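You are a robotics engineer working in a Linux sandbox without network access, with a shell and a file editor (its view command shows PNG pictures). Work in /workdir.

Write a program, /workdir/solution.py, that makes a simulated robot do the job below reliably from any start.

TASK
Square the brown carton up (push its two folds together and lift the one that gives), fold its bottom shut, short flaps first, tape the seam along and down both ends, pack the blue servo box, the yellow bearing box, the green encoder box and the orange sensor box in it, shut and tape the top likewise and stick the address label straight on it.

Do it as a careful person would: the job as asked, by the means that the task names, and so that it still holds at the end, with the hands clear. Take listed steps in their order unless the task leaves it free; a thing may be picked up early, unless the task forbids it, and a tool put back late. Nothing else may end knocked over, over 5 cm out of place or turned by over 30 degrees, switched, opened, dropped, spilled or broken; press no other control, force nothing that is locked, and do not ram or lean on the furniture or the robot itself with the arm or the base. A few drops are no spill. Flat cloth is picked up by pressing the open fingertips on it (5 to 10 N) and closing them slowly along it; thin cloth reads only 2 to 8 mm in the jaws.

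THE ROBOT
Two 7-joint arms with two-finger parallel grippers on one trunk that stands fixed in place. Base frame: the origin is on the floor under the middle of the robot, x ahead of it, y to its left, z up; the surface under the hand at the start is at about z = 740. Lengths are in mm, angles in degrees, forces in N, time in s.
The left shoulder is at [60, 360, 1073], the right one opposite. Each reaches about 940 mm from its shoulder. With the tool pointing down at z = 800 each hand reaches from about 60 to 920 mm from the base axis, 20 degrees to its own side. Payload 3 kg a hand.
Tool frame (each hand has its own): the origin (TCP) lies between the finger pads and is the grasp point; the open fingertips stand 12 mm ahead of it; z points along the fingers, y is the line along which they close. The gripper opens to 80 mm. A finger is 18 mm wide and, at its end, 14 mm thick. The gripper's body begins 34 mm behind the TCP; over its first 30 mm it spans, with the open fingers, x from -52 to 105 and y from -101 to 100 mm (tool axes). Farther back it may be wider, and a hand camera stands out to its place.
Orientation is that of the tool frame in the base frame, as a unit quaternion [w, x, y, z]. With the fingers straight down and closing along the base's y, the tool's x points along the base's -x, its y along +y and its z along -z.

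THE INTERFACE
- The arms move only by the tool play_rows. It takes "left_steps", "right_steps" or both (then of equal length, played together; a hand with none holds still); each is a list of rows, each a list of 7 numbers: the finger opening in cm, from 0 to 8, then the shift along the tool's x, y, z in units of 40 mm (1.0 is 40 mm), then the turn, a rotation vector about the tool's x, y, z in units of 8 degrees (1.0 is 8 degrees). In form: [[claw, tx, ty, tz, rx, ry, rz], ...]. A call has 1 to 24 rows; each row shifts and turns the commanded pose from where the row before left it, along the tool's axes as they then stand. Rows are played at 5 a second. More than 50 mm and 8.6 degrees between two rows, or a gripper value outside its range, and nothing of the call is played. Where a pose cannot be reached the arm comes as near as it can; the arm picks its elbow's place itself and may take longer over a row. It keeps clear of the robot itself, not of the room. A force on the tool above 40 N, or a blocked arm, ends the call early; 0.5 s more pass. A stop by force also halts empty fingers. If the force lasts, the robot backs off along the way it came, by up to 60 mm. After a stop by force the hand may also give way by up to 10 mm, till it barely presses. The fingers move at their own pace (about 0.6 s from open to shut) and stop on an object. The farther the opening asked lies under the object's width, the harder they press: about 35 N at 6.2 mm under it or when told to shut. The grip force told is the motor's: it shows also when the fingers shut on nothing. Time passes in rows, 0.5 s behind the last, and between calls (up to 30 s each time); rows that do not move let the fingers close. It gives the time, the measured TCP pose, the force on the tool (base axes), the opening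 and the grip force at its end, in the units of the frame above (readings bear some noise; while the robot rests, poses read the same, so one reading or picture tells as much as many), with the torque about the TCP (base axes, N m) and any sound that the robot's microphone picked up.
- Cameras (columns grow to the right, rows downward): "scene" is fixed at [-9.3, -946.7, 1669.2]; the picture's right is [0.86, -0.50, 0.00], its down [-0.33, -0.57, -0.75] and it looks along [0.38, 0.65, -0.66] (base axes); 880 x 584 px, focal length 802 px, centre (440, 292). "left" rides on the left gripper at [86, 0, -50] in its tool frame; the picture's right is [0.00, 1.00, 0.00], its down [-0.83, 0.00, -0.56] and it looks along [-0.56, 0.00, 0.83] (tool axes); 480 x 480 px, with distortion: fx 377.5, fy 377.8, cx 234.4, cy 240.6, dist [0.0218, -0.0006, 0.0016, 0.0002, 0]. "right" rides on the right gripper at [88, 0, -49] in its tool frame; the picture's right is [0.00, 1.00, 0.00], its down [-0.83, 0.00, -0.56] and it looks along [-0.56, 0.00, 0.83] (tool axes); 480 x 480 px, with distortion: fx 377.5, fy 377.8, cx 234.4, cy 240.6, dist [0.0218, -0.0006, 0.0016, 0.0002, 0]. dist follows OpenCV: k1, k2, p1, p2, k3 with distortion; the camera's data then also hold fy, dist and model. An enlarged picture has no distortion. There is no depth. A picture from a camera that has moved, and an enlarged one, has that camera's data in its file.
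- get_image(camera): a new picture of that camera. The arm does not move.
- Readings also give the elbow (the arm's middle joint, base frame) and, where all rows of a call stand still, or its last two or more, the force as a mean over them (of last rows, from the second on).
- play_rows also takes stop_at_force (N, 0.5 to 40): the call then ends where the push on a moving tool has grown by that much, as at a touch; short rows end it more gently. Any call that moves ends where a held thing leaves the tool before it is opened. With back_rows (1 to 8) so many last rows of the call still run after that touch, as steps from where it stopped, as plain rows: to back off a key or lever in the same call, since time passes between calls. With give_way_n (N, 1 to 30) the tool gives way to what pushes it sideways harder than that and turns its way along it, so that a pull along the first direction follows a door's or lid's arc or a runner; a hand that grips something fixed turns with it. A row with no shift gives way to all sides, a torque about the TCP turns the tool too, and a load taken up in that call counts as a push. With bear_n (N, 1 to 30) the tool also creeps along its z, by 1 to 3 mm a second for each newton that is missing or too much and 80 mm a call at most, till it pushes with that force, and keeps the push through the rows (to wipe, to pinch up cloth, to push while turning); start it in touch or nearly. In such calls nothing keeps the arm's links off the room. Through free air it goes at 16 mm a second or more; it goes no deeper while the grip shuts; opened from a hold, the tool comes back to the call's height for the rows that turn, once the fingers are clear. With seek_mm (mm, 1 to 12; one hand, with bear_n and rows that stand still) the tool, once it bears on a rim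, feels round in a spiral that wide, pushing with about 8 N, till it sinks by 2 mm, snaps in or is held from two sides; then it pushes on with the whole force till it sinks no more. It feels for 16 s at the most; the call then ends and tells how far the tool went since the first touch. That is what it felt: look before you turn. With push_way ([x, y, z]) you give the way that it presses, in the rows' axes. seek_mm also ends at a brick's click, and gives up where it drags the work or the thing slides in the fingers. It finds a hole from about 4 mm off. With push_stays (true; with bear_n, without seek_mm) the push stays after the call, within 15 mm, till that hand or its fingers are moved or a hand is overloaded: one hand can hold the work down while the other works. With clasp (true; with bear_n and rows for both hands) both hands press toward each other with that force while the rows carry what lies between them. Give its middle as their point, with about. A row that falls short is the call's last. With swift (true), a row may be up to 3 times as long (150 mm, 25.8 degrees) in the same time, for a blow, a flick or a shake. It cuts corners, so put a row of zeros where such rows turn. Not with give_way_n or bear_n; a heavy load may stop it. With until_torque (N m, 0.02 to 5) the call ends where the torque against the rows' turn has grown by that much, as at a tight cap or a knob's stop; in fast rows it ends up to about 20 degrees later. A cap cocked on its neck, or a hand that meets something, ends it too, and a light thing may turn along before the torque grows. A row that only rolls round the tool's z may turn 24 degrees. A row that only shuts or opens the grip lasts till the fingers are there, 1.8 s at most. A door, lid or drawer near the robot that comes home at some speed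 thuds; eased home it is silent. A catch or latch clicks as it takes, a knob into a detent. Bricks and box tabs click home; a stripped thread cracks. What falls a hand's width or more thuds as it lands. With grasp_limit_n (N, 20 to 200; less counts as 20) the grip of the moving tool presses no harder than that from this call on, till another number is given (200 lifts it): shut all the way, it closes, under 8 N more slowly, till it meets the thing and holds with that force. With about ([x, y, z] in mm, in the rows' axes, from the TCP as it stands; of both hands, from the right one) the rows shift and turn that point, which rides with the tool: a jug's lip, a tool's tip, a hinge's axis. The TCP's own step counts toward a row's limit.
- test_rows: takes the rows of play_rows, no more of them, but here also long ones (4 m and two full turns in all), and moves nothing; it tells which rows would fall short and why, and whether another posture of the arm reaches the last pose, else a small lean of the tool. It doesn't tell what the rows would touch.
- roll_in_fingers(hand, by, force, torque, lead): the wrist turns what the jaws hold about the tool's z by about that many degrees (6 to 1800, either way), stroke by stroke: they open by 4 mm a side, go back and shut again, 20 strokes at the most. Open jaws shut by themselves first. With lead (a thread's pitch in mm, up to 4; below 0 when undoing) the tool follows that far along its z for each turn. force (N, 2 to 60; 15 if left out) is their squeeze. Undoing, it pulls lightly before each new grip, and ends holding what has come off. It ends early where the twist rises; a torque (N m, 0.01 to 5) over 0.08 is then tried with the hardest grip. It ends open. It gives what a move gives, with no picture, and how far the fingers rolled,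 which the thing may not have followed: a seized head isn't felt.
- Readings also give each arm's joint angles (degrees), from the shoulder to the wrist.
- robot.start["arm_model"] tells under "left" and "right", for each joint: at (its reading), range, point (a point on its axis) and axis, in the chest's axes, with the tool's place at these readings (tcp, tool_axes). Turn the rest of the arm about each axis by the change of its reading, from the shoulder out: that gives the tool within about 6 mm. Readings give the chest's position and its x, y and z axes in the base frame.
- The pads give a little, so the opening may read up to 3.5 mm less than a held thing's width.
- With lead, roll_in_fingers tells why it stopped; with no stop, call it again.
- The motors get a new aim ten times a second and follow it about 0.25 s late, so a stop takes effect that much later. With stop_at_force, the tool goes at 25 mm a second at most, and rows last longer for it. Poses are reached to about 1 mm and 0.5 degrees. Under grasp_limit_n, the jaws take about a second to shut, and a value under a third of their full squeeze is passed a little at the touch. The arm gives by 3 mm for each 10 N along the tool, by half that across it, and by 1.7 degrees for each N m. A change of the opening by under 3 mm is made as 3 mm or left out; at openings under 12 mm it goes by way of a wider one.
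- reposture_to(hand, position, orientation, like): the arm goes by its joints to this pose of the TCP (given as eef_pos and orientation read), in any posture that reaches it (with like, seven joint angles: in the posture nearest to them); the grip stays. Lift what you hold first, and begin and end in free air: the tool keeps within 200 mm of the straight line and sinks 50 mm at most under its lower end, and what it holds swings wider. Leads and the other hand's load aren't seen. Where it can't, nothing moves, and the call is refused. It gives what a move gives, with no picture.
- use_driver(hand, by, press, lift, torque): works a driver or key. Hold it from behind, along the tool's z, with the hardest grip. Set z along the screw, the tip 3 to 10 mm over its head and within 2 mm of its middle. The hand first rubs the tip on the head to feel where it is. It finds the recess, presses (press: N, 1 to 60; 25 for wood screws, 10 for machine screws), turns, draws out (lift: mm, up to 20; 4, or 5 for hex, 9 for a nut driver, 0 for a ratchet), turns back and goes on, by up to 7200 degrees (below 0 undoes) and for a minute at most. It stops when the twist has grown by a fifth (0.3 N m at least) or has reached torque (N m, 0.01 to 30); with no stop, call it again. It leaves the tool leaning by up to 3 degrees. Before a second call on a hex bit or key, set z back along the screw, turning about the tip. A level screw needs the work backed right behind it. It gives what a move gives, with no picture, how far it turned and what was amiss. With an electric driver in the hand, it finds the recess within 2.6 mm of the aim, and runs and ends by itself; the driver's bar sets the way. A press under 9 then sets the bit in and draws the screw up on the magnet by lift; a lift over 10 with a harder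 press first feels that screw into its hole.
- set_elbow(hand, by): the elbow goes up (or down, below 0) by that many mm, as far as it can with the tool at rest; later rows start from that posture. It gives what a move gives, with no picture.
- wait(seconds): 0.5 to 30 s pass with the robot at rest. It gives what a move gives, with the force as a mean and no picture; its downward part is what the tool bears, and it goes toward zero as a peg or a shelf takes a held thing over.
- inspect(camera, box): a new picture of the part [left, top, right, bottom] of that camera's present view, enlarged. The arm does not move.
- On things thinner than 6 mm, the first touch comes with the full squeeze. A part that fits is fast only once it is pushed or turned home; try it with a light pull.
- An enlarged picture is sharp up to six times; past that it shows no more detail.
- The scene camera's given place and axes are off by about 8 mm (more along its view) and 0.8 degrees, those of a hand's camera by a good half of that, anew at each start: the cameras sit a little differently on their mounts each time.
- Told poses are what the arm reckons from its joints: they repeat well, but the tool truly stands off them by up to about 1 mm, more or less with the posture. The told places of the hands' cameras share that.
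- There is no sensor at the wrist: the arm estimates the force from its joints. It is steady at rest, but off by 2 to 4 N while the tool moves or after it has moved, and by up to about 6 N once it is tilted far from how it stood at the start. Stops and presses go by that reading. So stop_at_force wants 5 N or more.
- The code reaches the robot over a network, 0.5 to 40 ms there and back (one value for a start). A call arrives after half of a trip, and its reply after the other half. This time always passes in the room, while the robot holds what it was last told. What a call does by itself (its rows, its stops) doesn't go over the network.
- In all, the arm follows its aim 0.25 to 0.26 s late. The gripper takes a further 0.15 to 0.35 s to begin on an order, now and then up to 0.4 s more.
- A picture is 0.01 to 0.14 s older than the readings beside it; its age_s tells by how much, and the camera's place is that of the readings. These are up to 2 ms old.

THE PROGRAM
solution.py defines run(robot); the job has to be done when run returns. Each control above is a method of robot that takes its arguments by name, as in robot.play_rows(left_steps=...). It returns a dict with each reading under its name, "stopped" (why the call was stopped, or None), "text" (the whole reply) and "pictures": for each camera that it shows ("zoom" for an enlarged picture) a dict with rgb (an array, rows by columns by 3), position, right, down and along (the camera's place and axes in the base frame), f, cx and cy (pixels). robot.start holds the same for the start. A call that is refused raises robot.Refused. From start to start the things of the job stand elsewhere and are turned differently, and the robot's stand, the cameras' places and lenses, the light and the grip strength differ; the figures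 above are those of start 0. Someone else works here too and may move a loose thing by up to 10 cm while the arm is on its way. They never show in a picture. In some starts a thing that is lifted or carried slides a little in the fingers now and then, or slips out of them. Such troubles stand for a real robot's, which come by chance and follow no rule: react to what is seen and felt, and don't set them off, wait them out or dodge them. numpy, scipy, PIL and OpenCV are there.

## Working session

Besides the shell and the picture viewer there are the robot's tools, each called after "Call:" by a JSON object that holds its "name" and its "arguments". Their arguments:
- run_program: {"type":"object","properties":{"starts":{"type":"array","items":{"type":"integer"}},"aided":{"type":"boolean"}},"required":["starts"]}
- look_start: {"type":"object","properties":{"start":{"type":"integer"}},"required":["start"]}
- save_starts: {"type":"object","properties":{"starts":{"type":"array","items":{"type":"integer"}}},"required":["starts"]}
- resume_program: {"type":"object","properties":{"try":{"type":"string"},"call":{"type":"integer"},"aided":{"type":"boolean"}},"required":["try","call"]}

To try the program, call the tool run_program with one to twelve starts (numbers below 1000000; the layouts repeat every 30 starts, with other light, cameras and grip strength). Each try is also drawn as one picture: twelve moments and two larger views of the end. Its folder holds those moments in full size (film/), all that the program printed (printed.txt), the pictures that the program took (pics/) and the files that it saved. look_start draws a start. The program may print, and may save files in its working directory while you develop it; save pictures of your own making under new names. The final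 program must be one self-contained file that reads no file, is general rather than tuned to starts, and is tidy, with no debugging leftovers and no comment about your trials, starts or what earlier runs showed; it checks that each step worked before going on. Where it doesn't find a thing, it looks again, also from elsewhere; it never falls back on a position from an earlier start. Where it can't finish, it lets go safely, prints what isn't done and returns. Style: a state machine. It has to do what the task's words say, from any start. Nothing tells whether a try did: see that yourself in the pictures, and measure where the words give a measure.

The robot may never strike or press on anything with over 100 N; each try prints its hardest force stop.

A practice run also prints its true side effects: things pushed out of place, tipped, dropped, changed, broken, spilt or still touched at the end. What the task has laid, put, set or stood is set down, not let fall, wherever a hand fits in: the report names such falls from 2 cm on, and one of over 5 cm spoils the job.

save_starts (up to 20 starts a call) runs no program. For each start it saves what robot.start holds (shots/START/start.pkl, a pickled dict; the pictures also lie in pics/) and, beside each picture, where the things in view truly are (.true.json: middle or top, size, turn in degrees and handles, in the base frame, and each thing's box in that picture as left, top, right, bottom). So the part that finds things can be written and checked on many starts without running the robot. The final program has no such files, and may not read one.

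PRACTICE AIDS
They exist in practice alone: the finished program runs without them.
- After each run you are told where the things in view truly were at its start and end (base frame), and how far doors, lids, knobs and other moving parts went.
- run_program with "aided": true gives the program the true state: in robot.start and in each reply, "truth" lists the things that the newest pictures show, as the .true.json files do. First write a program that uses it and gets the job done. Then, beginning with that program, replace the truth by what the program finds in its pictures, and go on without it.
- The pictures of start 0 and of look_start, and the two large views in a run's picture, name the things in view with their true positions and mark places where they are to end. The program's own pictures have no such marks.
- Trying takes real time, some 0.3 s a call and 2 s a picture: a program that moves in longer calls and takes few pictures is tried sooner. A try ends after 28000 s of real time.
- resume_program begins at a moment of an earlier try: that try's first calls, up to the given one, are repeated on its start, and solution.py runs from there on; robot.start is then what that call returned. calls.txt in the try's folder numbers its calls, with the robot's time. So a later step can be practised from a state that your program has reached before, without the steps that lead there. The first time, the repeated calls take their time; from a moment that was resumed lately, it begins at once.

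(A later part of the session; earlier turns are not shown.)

```bash
cd /workdir && sed -n 112,172p src/sight.py; sed -n 1,330p src/job.py
```

```text
SHORT_HINGE, LONG_HINGE, LID = 47.5, 51.0, 53.0    # heights over the middle of the walls
END, SIDE = 112.0, 82.0                            # from the middle to the short and the long walls
SURE, LIKELY = 0.5, 0.36                           # shares of a shape's edges that show in the pictures
BOX_SIZES = {"green": (62, 42, 34), "blue": (70, 45, 40), "orange": (48, 48, 36), "yellow": (52, 52, 28)}
GUN_HUB, ROLLER, GUN_NOSE = vec(124.5, 25.5, 24.5), vec(229.5, -34, 0), vec(240.5, -34, -26)
FEEDER_TOP = TABLE + 75.5


@dataclass
class Carton:
    """The carton as seen. stance is "lying" (flat too), "bottom up", "on end" or "upright".

    Lying, heading runs from its left fold to its right one and shear is its walls' angle.
    Standing, heading runs along the seam and flaps are the angles of the upper flaps, 0 when
    straight and 90 when shut: the short ones ahead and behind, the long ones left and right.
    """
    stance: str
    x: float
    y: float
    heading: float
    shear: float = 90.0
    flaps: tuple = (0.0, 0.0, 0.0, 0.0)

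    @property
    def centre(self):
        height = {"lying": 3 + 80 * sind(self.shear), "bottom up": 131, "on end": 114, "upright": 52.5}
        return vec(self.x, self.y, TABLE + height[self.stance])

    def point(self, ahead, left, up):
        return self.centre + way(self.heading) * ahead + way(self.heading + 90) * left + Z * up

    def near(self, station, distance, angle):
        x, y, heading = station
        return math.hypot(self.x - x, self.y - y) < distance and abs(wrap(self.heading - heading)) < angle

    def holds(self, thing):
        """Whether a thing lies between the walls."""
        return all(abs((thing.centre - self.centre) @ rot(Z, self.heading)) < (END - 10, SIDE - 10, SHORT_HINGE))

    def moved(self, x, y, turn):
        return replace(self, x=self.x + x, y=self.y + y, heading=self.heading + turn)

    def toward(self, station, done=1):
        return self.moved(*done * (vec(*station) - (self.x, self.y, self.heading)))

    def with_flap(self, which, angle):
        return replace(self, flaps=(*self.flaps[:which], angle, *self.flaps[which + 1:]))

    def shape(self):
        """The outer faces of the walls and flaps, and their edges."""
        ahead, left = way(self.heading), way(self.heading + 90)
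        length, width, tube, lower = {
            "lying": (ahead, ahead * cosd(self.shear) + Z * sind(self.shear), left, 0),
            "on end": (Z, left, ahead, 90),
            "bottom up": (ahead, left, Z, 0),
            "upright": (ahead, left, Z, 90)}[self.stance]
        panels, edges = [], []
        for i, upper in enumerate(self.flaps):
            along, half, toward, hinge = (width, 80, length, SHORT_HINGE) if i < 2 else (length, 110, width, LONG_HINGE)
            toward = toward * (1, -1)[i % 2]

# ---------------------------------------------------------------- the job

FLAT_STATION = (440, -210, -90)    # places for the carton where both arms have room: x, y and heading
BOTTOM_STATION = (440, -213, 90)
TAPE_STATION = (440, -200, 40)
PACK_STATION = (440, -205, 0)
PARK = {"left": (vec(400, 560, 1120), down(0)), "right": (vec(430, -520, 1120), down(0))}
GUN_GRIP = (vec(52.5, 0, 0), tilted(-X, -10))    # the hand's pose in the gun's axes
BOX_TILT, BOX_DEPTH = 35, 4                      # so held, a box goes to the carton's floor with the hand clear of the walls
SHUT = 85                                        # a short flap that rests higher would jam the long ones
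LABEL_SIDE = -53                                 # from the seam to the label's middle


class Job:
    """A state machine. Each state is a method that names the next one; "survey" checks on the carton between the steps."""

    TRIES = 5

    def __init__(self, robot):
        self.arms = Arms(robot)
        self.lenses = {hand: () for hand in HANDS}
        self.carton = self.last_seen = Carton("lying", *FLAT_STATION, shear=2)
        self.taped = []
        self.packed = {}
        self.blocked = []
        self.holding = None
        self.label = self.gun_home = self.box = None

    def run(self, state="calibrate"):
        visits = Counter()
        while state != "done":
            visits[state, len(self.taped), len(self.packed)] += state != "survey"
            if visits[state, len(self.taped), len(self.packed)] > self.TRIES:
                print(f"Gave up at '{state}'. Not done: {self.undone()}.")
                break
            state = self.step(state)
        for _ in range(self.TRIES):
            state = self.step("recover")
            if state in ("return_gun", "return_box"):
                self.step(state)
            elif self.step("withdraw") == "done":
                break

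    def step(self, state):
        try:
            return getattr(self, state)()
        except Trouble as trouble:
            print(f"{state}: {trouble}")
            if "left the tool" in str(trouble):
                self.holding = None
            return "recover"

    def undone(self):
        steps = ["shutting and taping the bottom"] * ("bottom up" not in self.taped)
        steps += [f"packing the {name} box" for name in BOX_SIZES if name not in self.packed]
        steps += ["shutting and taping the top"] * ("upright" not in self.taped)
        return ", ".join(steps + ["the label"])

    def recover(self):
        """Lifts the hands clear. A thing that is still in the fingers is dealt with first."""
        self.arms.wait(1.5)
        if self.holding != "label" and self.arms.opening("right") < 10:
            self.holding = None
        for hand in sorted(HANDS, key=lambda hand: -self.arms.aim[hand][0][2]):
            (p, r), empty = self.arms.aim[hand], not (hand == "right" and self.holding)
            if empty:
                self.arms.grip(hand, self.arms.opening(hand) + 12)
                p = p - r[:, 2] * 15
            if p[2] < 1040:
                self.arms.go(hand, (p, r), (at_height(p, 1040), r), step=15)
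            if empty:
                self.arms.settle(hand, PARK[hand])
        return {"gun": "return_gun", "box": "return_box", "label": "stick_label", None: "survey"}[self.holding]

    def withdraw(self):
        for hand in HANDS:
            self.arms.settle(hand, PARK[hand])
        return "done"

    # ------------------------------------------------------------ looking

    def view(self, hand):
        return View(self.arms.picture(hand), *self.lenses[hand])

    def aim_camera(self, hand, eye, target, yaw=None):
        pose = looking(eye, target, yaw)
        self.arms.settle(hand, pose)
        self.arms.go(hand, (*pose, 80), rest=1 if self.arms.jaws[hand] > 60 else 5)

    def look(self, hand, eye, target, yaw=None):
        self.aim_camera(hand, eye, target, yaw)
        return self.view(hand)

    def look_closely(self, thing):
        """Makes sure that a thing is still under the right hand. Someone may have moved it while the arm was on its way."""
        seen = best_solid([Outlines(self.view("right"))], [thing], 9, reach=45, least=LIKELY)
        if seen is None or np.linalg.norm(seen.centre - thing.centre) > 13 or abs(wrap(seen.heading - thing.heading)) > 6:
            raise Trouble("it is no longer where it was seen")

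    def calibrate(self):
        """Finds how the hands' cameras sit and what colour cast they have, and where the label's feeder stands."""
        self.arms.both(lambda hand: (at_height(self.arms.aim[hand][0] - X * 30, 1100), down(0)), [()])
        self.arms.both(PARK.get, [()])
        spot, views = vec(440, 120, 770), []
        for hand in HANDS:
            s = SIGN[hand]
            for eye, yaw in ((vec(400, 120, 1120), 0), (vec(470, 120 + s * 110, 1080), -80 * s),
                             (vec(290, 120 + s * 40, 1030), -10 * s), (vec(470, 120 - s * 60, 1150), 70 * s)):
                self.arms.go(hand, looking(eye, spot, yaw), rest=1)
                views.append((hand, self.view(hand)))
            self.arms.go(hand, PARK[hand])
        mounts, agreeing = mount_errors(views)
        self.lenses = {hand: (mounts[hand], colour_gains([v for h, v in views if h == hand])) for hand in HANDS}
        self.label = find_label([view for _, view in views[::2]], at_height(spot, FEEDER_TOP), 300)
        return "survey" if agreeing > 100 and self.label else "calibrate"

    def see_carton(self):
        """Looks at the carton from both sides; if need be again from elsewhere, and for it in any stance."""
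        guesses = [self.carton] + [self.last_seen] * (self.last_seen != self.carton)
        for ahead, aside, up in ((-70, 290, 0), (60, 260, 90), (-130, 230, 120)):
            middle = self.carton.centre
            eye = at_height(middle, max(1160, middle[2] + 350) + up)
            for hand in sorted(HANDS, key=lambda hand: SIGN[hand] * (self.arms.aim[hand][0] - middle)[1]):
                self.aim_camera(hand, eye + vec(ahead, aside, 0) * SIGN[hand], middle)
            seen = find_carton([self.view(hand) for hand in HANDS], guesses)
            if seen:
                self.carton = self.last_seen = seen
                return seen
            guesses = [replace(self.carton, stance="lying", heading=-90, shear=shear) for shear in (2, 30, 60, 90)]
            guesses += [replace(self.carton, stance=stance, heading=heading, shear=90)
                        for stance in ("bottom up", "on end", "upright") for heading in (0, 60, 120)]
        raise Trouble("the carton is not to be seen")

    def survey(self):
        """Looks at the carton, and names the step that it needs next."""
        carton = self.see_carton()
        short, long = min(carton.flaps[:2]), carton.flaps[2:]
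        if carton.stance == "lying":
            if carton.shear > 83:
                return "stand_bottom_up"
            return "square" if carton.shear > 8 or carton.near(FLAT_STATION, 12, 5) else "slide_flat"
        if carton.stance == "upright" and "upright" in self.taped:
            return "check_label"
        if carton.stance == "on end" or carton.stance in self.taped:
            return "swing" if carton.stance == "bottom up" and not carton.near(PACK_STATION, 40, 15) else "stand_upright"
        if carton.stance == "upright" and len(self.packed) < len(BOX_SIZES):
            return "count_boxes" if max(long) < -42 else "spread_long_flaps"
        if min(long) > 36:
            return "check_tape" if min(long) > 80 else "take_gun"
        if carton.stance == "bottom up" and short < SHUT:
            return "fold_both_short_flaps"
        if abs(carton.flaps[3 if carton.stance == "bottom up" else 0]) < 10 and not carton.near(TAPE_STATION, 12, 4):
            return "steer"
        return "fold_short_flap" if short < SHUT else "fold_long_flaps"

    # ------------------------------------------------------------ squaring up

    def slide_flat(self):
        """Drags the flat carton under the fingertips of both hands to where both hands have room."""
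        def pressing(hand, done, lift=0):
            now = self.carton.toward(FLAT_STATION, done)
            ahead, left, up = (-120, 0, 6.5) if hand == "left" else (120, 35, 9.5)
            point = at_height(now.point(ahead, left, 0), TABLE + up + lift)
            return (*placed(point, tilted(way(now.heading) * -SIGN[hand], 6), TIP_FAR_EDGE), 0)

        self.arms.both(pressing, [(0, 200), (0, 45)])
        self.arms.both(pressing, [(0, 12)], step=15)
        self.arms.both(pressing, [(0,)], step=2.5)
        self.arms.both(pressing, [(done,) for done in np.linspace(0, 1, 7)], step=10, turn=3, rest=1)
        self.arms.both(pressing, [(1, 100)])
        self.carton = self.carton.toward(FLAT_STATION)
        return "survey"

    def square(self):
        """Squeezes the folds till the right one lifts, and bends the walls past square so that they stay."""
        arms, carton, u = self.arms, self.carton, way(self.carton.heading)

        def travel(shear):
            """The left fingers' lean and travel, and the left fold's: the hand's body nudges the rising wall."""
            lean, slide = np.interp(shear, [50, 75], [0, 14]), np.interp(shear, [20, 70], [0, 95])
            nudge = max(43 * cosd(lean) - z * sind(lean) - (z * cosd(lean) + 43 * sind(lean)) * cosd(shear) / sind(shear)
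                        for z in (69, 107))
            return lean, slide, slide + max(nudge, 0)

        first = max(carton.shear, 2)
        origin = at_height(carton.centre, TABLE) - u * (110 + 80 * cosd(first) + travel(first)[2])

        def pushing(hand, shear, gap=None, lift=0):
            lean, slide, fold = travel(shear)
            squeeze = np.interp(shear, [8, 20, 40], [19, 10, 5]) if gap is None else -gap
            if hand == "left":
                point = origin + u * (slide + 0.6 * squeeze) + Z * (2.5 + 20 * sind(lean) + lift)
                return (*placed(point, tilted(-u, -lean), TIP_FAR_EDGE), 60)
            point = origin + u * (220 + fold + 160 * cosd(shear) - 0.4 * squeeze) + Z * (6.4 + 160 * sind(shear) + lift)
            return (*placed(point, tilted(u, np.interp(shear, [30, 90], [8, 48])), vec(-9, 0, 2)), 60)

        arms.settle("right", pushing("right", first, 25, 250), [-30, 0, 30, 150, 60, 40, -120])
        arms.both(pushing, [(first, 25, 70)])
        arms.both(pushing, [(first, 25, 12)], step=20)
        arms.trim()
        arms.both(pushing, [(first, 5)], step=6)
        arms.both(pushing, [(first,)], step=10, rest=1)
        for shears in ((4, 6, 8, 12, 20), (30, 40, 50, 60, 70, 80, 90, 97)):
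            if shears[-1] > first:
                arms.both(pushing, [(s,) for s in shears if s > first], step=10, turn=4, rest=1)
            if np.linalg.norm(arms.force("right")) > 22:
                arms.both(pushing, [(s,) for s in shears[::-1]] + [(first, 25)], step=10)
                raise Trouble("the fold did not give")
        p, r = arms.aim["left"]
        arms.go("left", (p - u * 30 + Z * 10, r), (p - u * 90 + Z * 170, r), (vec(450, 130, 1050), r))
        p, r = arms.aim["right"]

        def arc(shear):
            return p + 160 * (u * (cosd(shear) - cosd(101)) + Z * (sind(shear) - sind(101))), r

        arms.go("right", *map(arc, (110, 120, 128, 134, 137)), step=12, rest=2)
        arms.wait(8)
        arms.go("right", *map(arc, (128, 120, 110, 100, 93)), step=12, rest=1)
        arms.shift("right", u * 15 + Z * 60)
        x, y, _ = origin + u * (110 + travel(97)[2])
        self.carton = replace(carton, x=x, y=y, shear=90)
        return "survey"

    # ------------------------------------------------------------ moving the carton

    def clasp_and_turn(self, goal, axes, contact, turn, hands, height):
        """Takes the carton between the fingertips of both hands, lifts it, turns it and sets it down.

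        axes: the heading from the right hand to the left one, at the start and at the end.
        contact: how far ahead of the carton's middle and above it the fingertips press.
        turn: about the line between the hands; above 0, the top goes away from the robot.
        hands: half their distance, their tilts, their roll at the start and their opening.
        height: that of the carton's middle, by how much of the turn is done.
        """
        arms, start = self.arms, self.carton
        half, tilts, roll, opening = hands

        def clasping(hand, done, z, gap=0):
            axis = way(axes[0] + (axes[1] - axes[0]) * done)
            inward, swing, tilt = -SIGN[hand] * axis, rot(axis, turn * done), tilts[HANDS.index(hand)]
            middle = at_height(start.centre + (goal.centre - start.centre) * done, z)
            middle += swing @ (np.cross(axis, Z) * contact[0] + Z * contact[1])
            r = swing @ rot(axis, roll) @ frame(inward * cosd(tilt) - Z * sind(tilt), Z)
            return (*placed(middle - inward * (half + gap), r, TIP_CAMERA_EDGE), opening)

        z0, z1 = start.centre[2], goal.centre[2]
        for hand in HANDS:
            like = [15, 5, 20, 135, 115, 70, roll + 20] if hand == "left" else [-20, 10, -10, 130, 60, 110, roll + 20]
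            arms.settle(hand, clasping(hand, 0, z0 + 190, 50), like)
        arms.both(clasping, [(0, z0 + 60, 25), (0, z0, 14)])
        arms.both(clasping, [(0, z0)], step=6, rest=2)
        self.carton = goal
        try:
            arms.both(clasping, [(done, height(done)) for done in np.linspace(0, 1, 13)], step=10, turn=3)
        except Trouble:
            arms.both(lambda hand: (arms.aim[hand][0] - Z * 45, arms.aim[hand][1]), [()], step=3, stop_at_force=5)
            raise
        arms.both(clasping, [(1, z1)], step=5, rest=2)
        arms.both(clasping, [(1, z1, 11)], step=5, rest=1)
        arms.both(clasping, [(1, z1 + 40, 13), (1, z1 + 150, 60)])

    def stand_bottom_up(self):
        self.clasp_and_turn(Carton("bottom up", *BOTTOM_STATION), (self.carton.heading + 180, 90), (-22, 48), 90,
                            (109.5, (0, 0), -15, 26), lambda done: np.interp(done, [0, 0.08, 0.92, 1], [853, 910, 910, 900]))
        return "survey"

    def stand_upright(self):
        """Turns the carton over in two quarter turns, by way of its end."""
        x, y, heading = PACK_STATION
        axes = (self.carton.heading + 90, heading + 90)
        if self.carton.stance == "bottom up":
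            self.clasp_and_turn(Carton("on end", x - 10, y, heading), axes, (28, 15), -90, (78.5, (11, 0), 65, 50),
                                lambda done: TABLE + 12 + 131 * cosd(90 * done) + 114 * sind(90 * done))
        else:
            self.clasp_and_turn(Carton("upright", x, y, heading), axes, (35, 25), -90, (78.5, (10, 10), 70, 30),
                                lambda done: TABLE + 12 + 114 * cosd(90 * done) + 53 * sind(90 * done))
        return "survey"

    def swing(self):
        """Slides the shut carton round between the fingertips of both hands, to where it can be turned over."""
        def caging(hand, done, gap=0, lift=0):
            now = self.carton.toward(PACK_STATION, done)
            point = now.point(0, SIGN[hand] * (SIDE + 2 + gap), LID - 22 + lift)
            return (*placed(point, tilted(way(now.heading + 90) * SIGN[hand], -22), TIP_FAR_EDGE), 70)

        self.arms.both(caging, [(0, 15, 100), (0, 12, 20)])
        self.arms.both(caging, [(0, 8), (0,)], step=6)
        self.arms.both(caging, [(done,) for done in np.linspace(0, 1, 9)], step=9, turn=3, rest=1)
        self.arms.both(caging, [(1, 12), (1, 20, 100)], step=15)
        self.carton = self.carton.toward(PACK_STATION)
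        return "survey"

    def steer(self):
        """Slides the carton to the taping place by a flap that still stands straight."""
        side, radius, rim = (-90, SIDE, LONG_HINGE + 81) if self.carton.stance == "bottom up" else (0, END, SHORT_HINGE + 80)

        def pinching(done, lift=0):
            now = self.carton.toward(TAPE_STATION, done)
            return now.centre + way(now.heading + side) * radius + Z * (rim - 14 + lift), down(now.heading + side + 90)

        self.arms.go("right", (*pinching(0, 60), 50))
        self.arms.go("right", pinching(0), step=20)
        self.arms.grip("right", 0)
        self.arms.go("right", *map(pinching, np.linspace(0, 1, 8)), step=9, turn=3, rest=2)
        self.arms.grip("right", 50)
        self.arms.shift("right", Z * 70)
        self.carton = self.carton.toward(TAPE_STATION)
        return "survey"

    # ------------------------------------------------------------ flaps

    def fold_both_short_flaps(self):
        """Bends the short flaps well past shut, so that they spring back no further than that.

        The empty carton would slide from one hand, so both push, each with its inner finger.
        """
        carton = self.carton

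        def pushing(hand, inward, up):
            return carton.point(SIGN[hand] * (164 - inward), 0, SHORT_HINGE + 12 + up), down(carton.heading - 90), 80

        self.arms.both(pushing, [(-30, 120), (-15, 50)])
        self.arms.both(pushing, [(10, 48), (28, 30), (34, 4), (32, -14), (27, -30)], step=10, rest=1)
        self.arms.wait(6)
        self.arms.both(pushing, [(28, -10), (25, 10), (10, 30), (-10, 50)], step=10)
        self.arms.both(pushing, [(-20, 110)])
        self.carton = carton.with_flap(0, 88).with_flap(1, 88)
        return "survey"
```

```bash
cd /workdir && sed -n 330,650p src/job.py
```

```text
    def fold_short_flap(self):
        """The same for one short flap of the packed carton."""
        carton, r = self.carton, tilted(way(self.carton.heading + 90), 10)
        which = 0 if carton.flaps[0] < SHUT else 1

        def pushing(inward, up):
            return (*placed(carton.point((1, -1)[which] * (END - inward), 0, SHORT_HINGE + up), r, TIP_FAR_EDGE), 0)

        self.arms.settle("right", PARK["right"])
        self.arms.go("left", pushing(-35, 140), pushing(-25, 72))
        path = [(-14, 72), (5, 70), (28, 58), (46, 32), (54, 4), (52, -15), (38, -38)]
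        self.arms.go("left", *[pushing(*point) for point in path], step=10, rest=1)
        self.arms.wait(5)
        self.arms.go("left", *[pushing(*point) for point in ((49, -24), (56, -8), (58, 10))], step=12)
        self.arms.go("left", pushing(58, 140))
        self.carton = carton.with_flap(which, 88)
        return "survey"

    def fold_long_flaps(self):
        """Presses both long flaps shut for a while; they spring back about half way."""
        carton, lean = self.carton, 22

        def pushing(hand, radius, angle, gap=2, back=0):
            out = way(carton.heading + 90) * SIGN[hand]

            def ray(a):
                return Z * cosd(a) - out * sind(a)

            reach = ray(angle) * radius if angle >= -lean else ray(angle) * 81 - ray(-lean) * (81 - radius)
            point = carton.point(0, SIDE * SIGN[hand], LONG_HINGE) + reach + gap * ray(angle - 90) + back * ray(-lean)
            return (*placed(point, tilted(out, -lean), TIP_FAR_EDGE if angle < 68 else TIP_CAMERA_EDGE), 70)

        first = min(carton.flaps[2:]) - 16
        self.arms.both(pushing, [(62, first, 2, 100)])
        self.arms.both(pushing, [(62, first)], step=20)
        angles = [a for a in (-55, -40, -22, 0, 15, 30, 45, 60, 75) if a > first + 6]
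        self.arms.both(pushing, [(np.interp(a, [0, 60, 75], [62, 48, 34]), a) for a in angles], step=10)
        self.arms.both(pushing, [(30, 90), (30, 90, -4)], step=3, rest=1)
        self.arms.wait(4)
        self.arms.both(pushing, [(35, 70), (50, 45), (60, 20, 10), (60, 0, 20, 80)], step=15)
        self.carton = replace(carton, flaps=(88, 88, 50, 50))
        return "survey"

    def spread_long_flaps(self):
        """Bends the long flaps outward, which makes room for a hand in the carton."""
        carton = self.carton

        def pushing(hand, radius, angle, gap=1.5):
            out = way(carton.heading + 90) * SIGN[hand]
            point = carton.point(0, SIGN[hand] * (SIDE + radius * sind(angle) - gap * cosd(angle)),
                                 LONG_HINGE + radius * cosd(angle) + gap * sind(angle))
            return (*placed(point, tilted(out, -15), TIP_CAMERA_EDGE if angle < 50 else TIP_FAR_EDGE), 70)

        self.arms.both(pushing, [(140, 0, 16), (60, 0, 16)])
        self.arms.both(pushing, [(60, angle) for angle in (0, 15, 30, 45, 60, 75, 92)], step=10, rest=1)
        self.arms.wait(3)
        self.arms.both(pushing, [(60, 65), (60, 40), (70, 20, 10), (130, 0, 0)], step=15)
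        self.carton = replace(carton, flaps=(0, 0, -52, -52))
        return "survey"

    # ------------------------------------------------------------ taping

    @staticmethod
    def at_gun(gun, pitch=0, lift=0):
        """The hand's pose on a gun that is tipped up on its nose by pitch."""
        nose, axes = gun.centre + gun.axes @ GUN_NOSE + Z * lift, gun.axes @ rot(Y, pitch)
        return nose + axes @ (GUN_GRIP[0] - GUN_NOSE), axes @ GUN_GRIP[1]

    def see_gun(self, spot):
        """Looks at a spot with the hand turned both ways, which cancels what is left of the camera's error."""
        return find_gun([self.look("right", spot - way(yaw) * 60 + Z * 370, spot, yaw) for yaw in (100, -80)])

    def take_gun(self):
        """Tips the gun up on its nose before lifting it: held flat, it would droop in the jaws."""
        spots = (vec(435, -535, 770), vec(435, -430, 770), vec(520, -640, 770))
        gun = next(filter(None, map(self.see_gun, spots)), None)
        if gun is None:
            raise Trouble("the tape gun is not to be seen")
        self.arms.settle("right", self.at_gun(gun, 0, 220), [-45, 0, 35, 150, 60, 40, -70])
        self.arms.go("right", self.at_gun(gun, 0, 50), rest=1)
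        self.look_closely(gun)
        self.arms.go("right", (*self.at_gun(gun, 0, 40), 42))
        if self.arms.go("right", self.at_gun(gun), step=5, stop_at_force=10):
            raise Trouble("something is in the way of the fingers")
        if abs(self.arms.grip("right", 0) - gun.size[1]) > 3:
            raise Trouble("the fingers missed the handle")
        self.holding, self.gun_home = "gun", self.gun_home or gun
        self.arms.go("right", *[self.at_gun(gun, pitch) for pitch in range(5, 61, 5)], step=20)
        self.arms.go("right", self.at_gun(gun, 60, 200), step=20)
        return "tape"

    def return_gun(self):
        gun = self.gun_home
        self.arms.go("right", self.at_gun(gun, 60, 220), self.at_gun(gun, 60, 20), step=30)
        self.arms.go("right", self.at_gun(gun, 60, 1), step=8)
        self.arms.go("right", *[self.at_gun(gun, pitch, 1) for pitch in (*range(55, 0, -5), 2, 0)], step=20, rest=1)
        self.arms.grip("right", 42)
        self.holding = None
        self.arms.go("right", self.at_gun(gun, 10, 10), self.at_gun(gun, 30, 180))
        return "survey"

    def tape(self):
        """Rolls the tape up the far end, along the seam and down the near end, while the left hand holds the flaps."""
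        arms, carton, lid = self.arms, self.carton, self.carton.point(0, 0, LID)
        toward, left = -way(carton.heading), way(carton.heading + 90)

        def rolling(along, up, lean, aside=0):
            shaft = -Z * cosd(lean) - toward * sind(lean)
            axes = frame(-left, shaft)
            return lid + toward * along + Z * up - left * aside + axes @ (GUN_GRIP[0] - ROLLER), axes @ GUN_GRIP[1]

        def roll(*path, step=6):
            arms.go("right", *[rolling(*point) for point in path], step=step, turn=4, rest=1)

        clear = rolling(-140, 110, 10, 130)
        arms.go("right", clear)
        arms.settle("right", clear, [-35, 30, 36, 95, 57, 100, 55])
        hold, r = lid + toward * 92 + Z * 12, tilted(toward, -8)
        arms.settle("left", (hold + Z * 150 + left * 60, r), [55, 25, -15, 105, 10, 55, 80])
        arms.go("left", (hold + Z * 110, r, 56), (hold + Z * 65, r))
        arms.go("left", (hold - Z * 6, r), step=10, rest=2)
        arms.go("right", rolling(-140, 70, 10), rolling(-138, 20, 10))
        roll((-132, -50, 10), step=15)
        roll((-114, -50, 10))
        roll((-110, -5, 10))
        roll((-113, 3, 12), (-113, 8, 18), (-110, 8.5, 23), (-95, 8, 23))
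        arms.shift("left", Z * 30, step=10)
        hold, r = lid + left * 63, tilted(left, -32)
        arms.go("left", (hold + Z * 60 + left * 40, r, 40), placed(hold + Z * 15, r, TIP_CAMERA_EDGE))
        arms.go("left", placed(hold - Z * 8, r, TIP_CAMERA_EDGE), step=6, rest=2)
        roll((-70, 7.5, 25), (-25, 7, 32), step=8)
        arms.settle("right", arms.aim["right"], [-5, 0, -3, 138, 57, 105, 0])
        roll((0, 6.5, 35), (60, 6, 45), (106, 4, 56), step=8)
        roll((114, 5, 64), (120, 3, 72), (124, 0, 78), (124, -5, 82))
        roll((127, -10, 82), (121, -14, 82), (119, -52, 80))
        roll((135, -50, 75))
        arms.shift("left", Z * 25, step=15)
        arms.go("left", (hold + Z * 150 + left * 60, tilted(left, 5)))
        roll((140, -45, 50), (150, -40, 35), (160, 0, 25), (160, 40, 20), (160, 80, 10))
        self.carton = replace(carton, flaps=(90, 90, 90, 90))
        return "return_gun"

    def check_tape(self):
        """The tape has to lie all along the seam and well down both ends."""
        carton, seam, tails = self.carton, [], []
        for hand, end in SIGN.items():
            view = self.look(hand, carton.point(215 * end, 110 * end, 290), carton.point(90 * end, 0, 40))
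            seam.append(taped_places(view, carton, [(ahead, LID) for ahead in range(-100, 101, 10)]))
            tails.append(taped_places(view, carton, [(end * (END + 3), LID - below) for below in range(12, 41, 4)]))
        if not (np.any(seam, axis=0).all() and np.all(tails)):
            print("check_tape: the tape falls short")
            return "take_gun"
        self.taped.append(carton.stance)
        return "survey"

    # ------------------------------------------------------------ packing

    def see_boxes(self, spot):
        """Looks at a spot from three sides. Notes the boxes that lie in the carton, and gives the others."""
        self.arms.settle("left", PARK["left"])
        outlines = [Outlines(self.look("right", spot + offset, spot, 0))
                    for offset in (vec(-100, -35, 310), vec(0, -150, 310), vec(80, -65, 330))]
        seen = {name: find_box(outlines, name) for name in BOX_SIZES if name not in self.packed}
        self.packed.update({name: box for name, box in seen.items() if box and self.carton.holds(box)})
        return {name: box for name, box in seen.items() if box and name not in self.packed}

    def count_boxes(self):
        if self.box:
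            self.see_boxes(self.carton.centre)
        return "pick_box" if len(self.packed) < len(BOX_SIZES) else "survey"

    @staticmethod
    def at_box(box, side, lift=0):
        return at_height(box.centre, box.top - BOX_DEPTH + lift), tilted(way(side), BOX_TILT)

    def grips(self, boxes):
        """The ways to take one of the boxes, the best first: the box, the camera's side and the width in the jaws."""
        feeder = Solid(at_height(self.label.centre + self.label.axes[:, 0] * 34, TABLE), self.label.axes, vec(145, 120, 152), [])
        carton = Solid(self.carton.centre, rot(Z, self.carton.heading), vec(228, 296, 256), [])
        ranked = []
        for order, box in enumerate(boxes.values()):
            obstacles = [feeder, carton] + [other for other in boxes.values() if other is not box]
            for across, turn in itertools.product(np.argsort(abs(box.axes[2]))[:2], (90, -90)):
                side, width = wrap(heading_of(box.axes[:, across]) + turn + 90) - 90, box.size[across]
                p, r = self.at_box(box, side)
                hand = p + hand_outline(width + 22) @ r.T
                room = min(obstacle.distance(hand).min() for obstacle in obstacles)
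                failed = sum(np.linalg.norm(centre - box.centre) < 10 and abs(side - old) < 30 for centre, old in self.blocked)
                if -200 < side < 20:
                    ranked.append(((failed, -min(room, 3), order, abs(side)), (box, side, width)))
        return [grip for _, grip in sorted(ranked, key=lambda each: each[0])]

    def pick_box(self):
        arms = self.arms
        spots = (vec(390, 135, 770), vec(370, 270, 770), vec(520, 0, 770), vec(330, -60, 770), vec(430, -420, 770))
        boxes = next(filter(None, map(self.see_boxes, spots)), None)
        if not boxes:
            raise Trouble("no further box is to be seen")
        box, side, width = self.grips(boxes)[0]
        self.blocked.append((box.centre, side))
        arms.settle("right", self.at_box(box, side, 200))
        arms.go("right", self.at_box(box, side, 60), rest=1)
        self.look_closely(box)
        arms.go("right", (*self.at_box(box, side, 35), width + 22))
        arms.go("right", self.at_box(box, side), step=4, stop_at_force=7)
        if arms.pose("right")[0][2] > box.top + 2:
            raise Trouble("something is in the way of the fingers")
        if abs(arms.grip("right", 0, limit=25) - width) > 5:
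            raise Trouble("the fingers missed the box")
        self.blocked.pop()
        self.holding, self.box = "box", (box, side, width)
        arms.go("right", self.at_box(box, side, 60), step=15)
        arms.go("right", self.at_box(box, side, 210), step=30)
        return "stow_box"

    def set_box_down(self, pose):
        """Lowers the box till it is felt to stand, about at this pose of the hand, and lets go."""
        arms, (p, r) = self.arms, pose
        if abs(arms.opening("right") - self.box[2]) > 5:
            raise Trouble("the box has slipped")
        if not arms.go("right", (p + Z * 14, r), step=10, stop_at_force=10):
            arms.go("right", (p - Z * 14, r), step=3, stop_at_force=7)
        if arms.pose("right")[0][2] > p[2] + 16:
            raise Trouble("something is in the way of the box")
        arms.grip("right", self.box[2] + 12)
        self.holding = None
        arms.go("right", (at_height(p, 990), r), step=15)

    def stow_box(self):
        """The hand is nearly as wide as the carton is long, so the boxes go into two stacks across its middle."""
        carton, (box, side, _) = self.carton, self.box

        def floor(column):
            spot = carton.point(0, 39 * column, 0)
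            under = [each.top for each in self.packed.values() if each.distance(at_height(spot, each.centre[2])) < 22]
            return max(under, default=TABLE + 7.5)

        column = min((-1, 1), key=floor)
        start, spot = self.arms.aim["right"][0], carton.point(0, 39 * column, 0)
        swing = carton.heading - 180 - 90 * column - side
        self.arms.go("right", *[(at_height(start + (spot - start) * done, 990), tilted(way(side + swing * done), BOX_TILT))
                                for done in np.linspace(0, 1, 7)], step=30)
        clear_of_flap = [25, -15, -5, 153, 52, 42, 69] if column > 0 else [-8, -9, 35, 143, -27, 65, -47]
        self.arms.settle("right", self.arms.aim["right"], clear_of_flap)
        height = 2 * (box.top - box.centre[2])
        self.set_box_down((at_height(spot, floor(column) + height - BOX_DEPTH), self.arms.aim["right"][1]))
        return "survey"

    def return_box(self):
        box, side, _ = self.box
        self.arms.settle("right", self.at_box(box, side, 230))
        self.set_box_down(self.at_box(box, side))
        return "survey"

    # ------------------------------------------------------------ the label

    @staticmethod
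    def at_label(tip, ahead, pitch, opening=0):
        """The pose whose lower fingertip is at tip, the fingers pointing ahead and pitched down."""
        r = frame(ahead * cosd(pitch) - Z * sind(pitch), np.cross(ahead, Z))
        return (*placed(tip + (ahead * sind(pitch) + Z * cosd(pitch)) * opening / 2, r, TIP), opening)

    def take_label(self):
        """Pinches the end of the label that stands out over its feeder, and peels it off."""
        arms, spot = self.arms, self.label.centre
        arms.settle("left", PARK["left"])
        eyes = (vec(-40, -110, 300), vec(-100, -20, 265))
        label = find_label([self.look("right", spot + eye, spot, 0) for eye in eyes], spot, 130)
        if label is None:
            raise Trouble("the label is not to be seen")
        ahead = way(label.heading)
        p, r, _ = self.at_label(label.centre - ahead * 22.5 + Z * 4.5, ahead, 42)
        back = -r[:, 2]
        arms.go("right", (vec(450, -50, 1080), down(90)), (p + back * 60 + Z * 100, r, 40), (p + back * 40, r))
        arms.go("right", (p, r), step=10, rest=1)
        arms.grip("right", 0)
        self.holding = "label"
        arms.go("right", (p + back * 10 + Z * 15, r), (p + back * 25 + Z * 40, r), (p + back * 40 + Z * 60, r), step=5)
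        arms.go("right", (at_height(p + back * 40, 1000), r))
        return "stick_label"

    def stick_label(self):
        """Lays the label lengthwise on a long flap, its free end first, and presses it on."""
        arms, carton = self.arms, self.carton

        def laying(behind, up, opening=0):
            return self.at_label(carton.point(behind - 35, LABEL_SIDE, LID + up), -way(carton.heading), 70, opening)

        arms.go("right", laying(20, 160))
        arms.settle("right", laying(20, 160))
        arms.go("right", laying(20, 75), step=20)
        arms.go("right", laying(19, 55), laying(30, 49), laying(40, 40), laying(48, 27), laying(53, 12), step=5, rest=1)
        arms.go("right", laying(53, 12, 20), step=5, rest=3)
        self.holding = None
        arms.go("right", laying(60, 12, 20), laying(70, 14, 20), laying(70, 60, 20), step=5)
        middle, r = carton.point(0, LABEL_SIDE, LID + 12), down(carton.heading - 90)
        for opening in (0, 26, 50):
            arms.go("right", (middle + Z * 12, r, opening), step=20, rest=3)
            arms.go("right", (middle - Z * 8, r), step=2, stop_at_force=8)
            arms.go("right", (middle + Z * 12, r), step=12)
        arms.shift("right", Z * 120)
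        return "check_label"

    def check_label(self):
        carton = self.carton
        spot = carton.point(0, LABEL_SIDE, LID)
        eyes = (vec(-80, -40, 300), vec(10, -130, 300))
        label = find_label([self.look("right", spot + eye, spot, 0) for eye in eyes], spot, 70)
        if label is None:
            return "take_label"
        askew = abs(wrap(label.heading - carton.heading, 180))
        print("The carton is packed, taped and labelled." if askew < 6 else f"Not done: the label is {askew:.0f} degrees askew.")
        return "done"


def run(robot):
    Job(robot).run()
```

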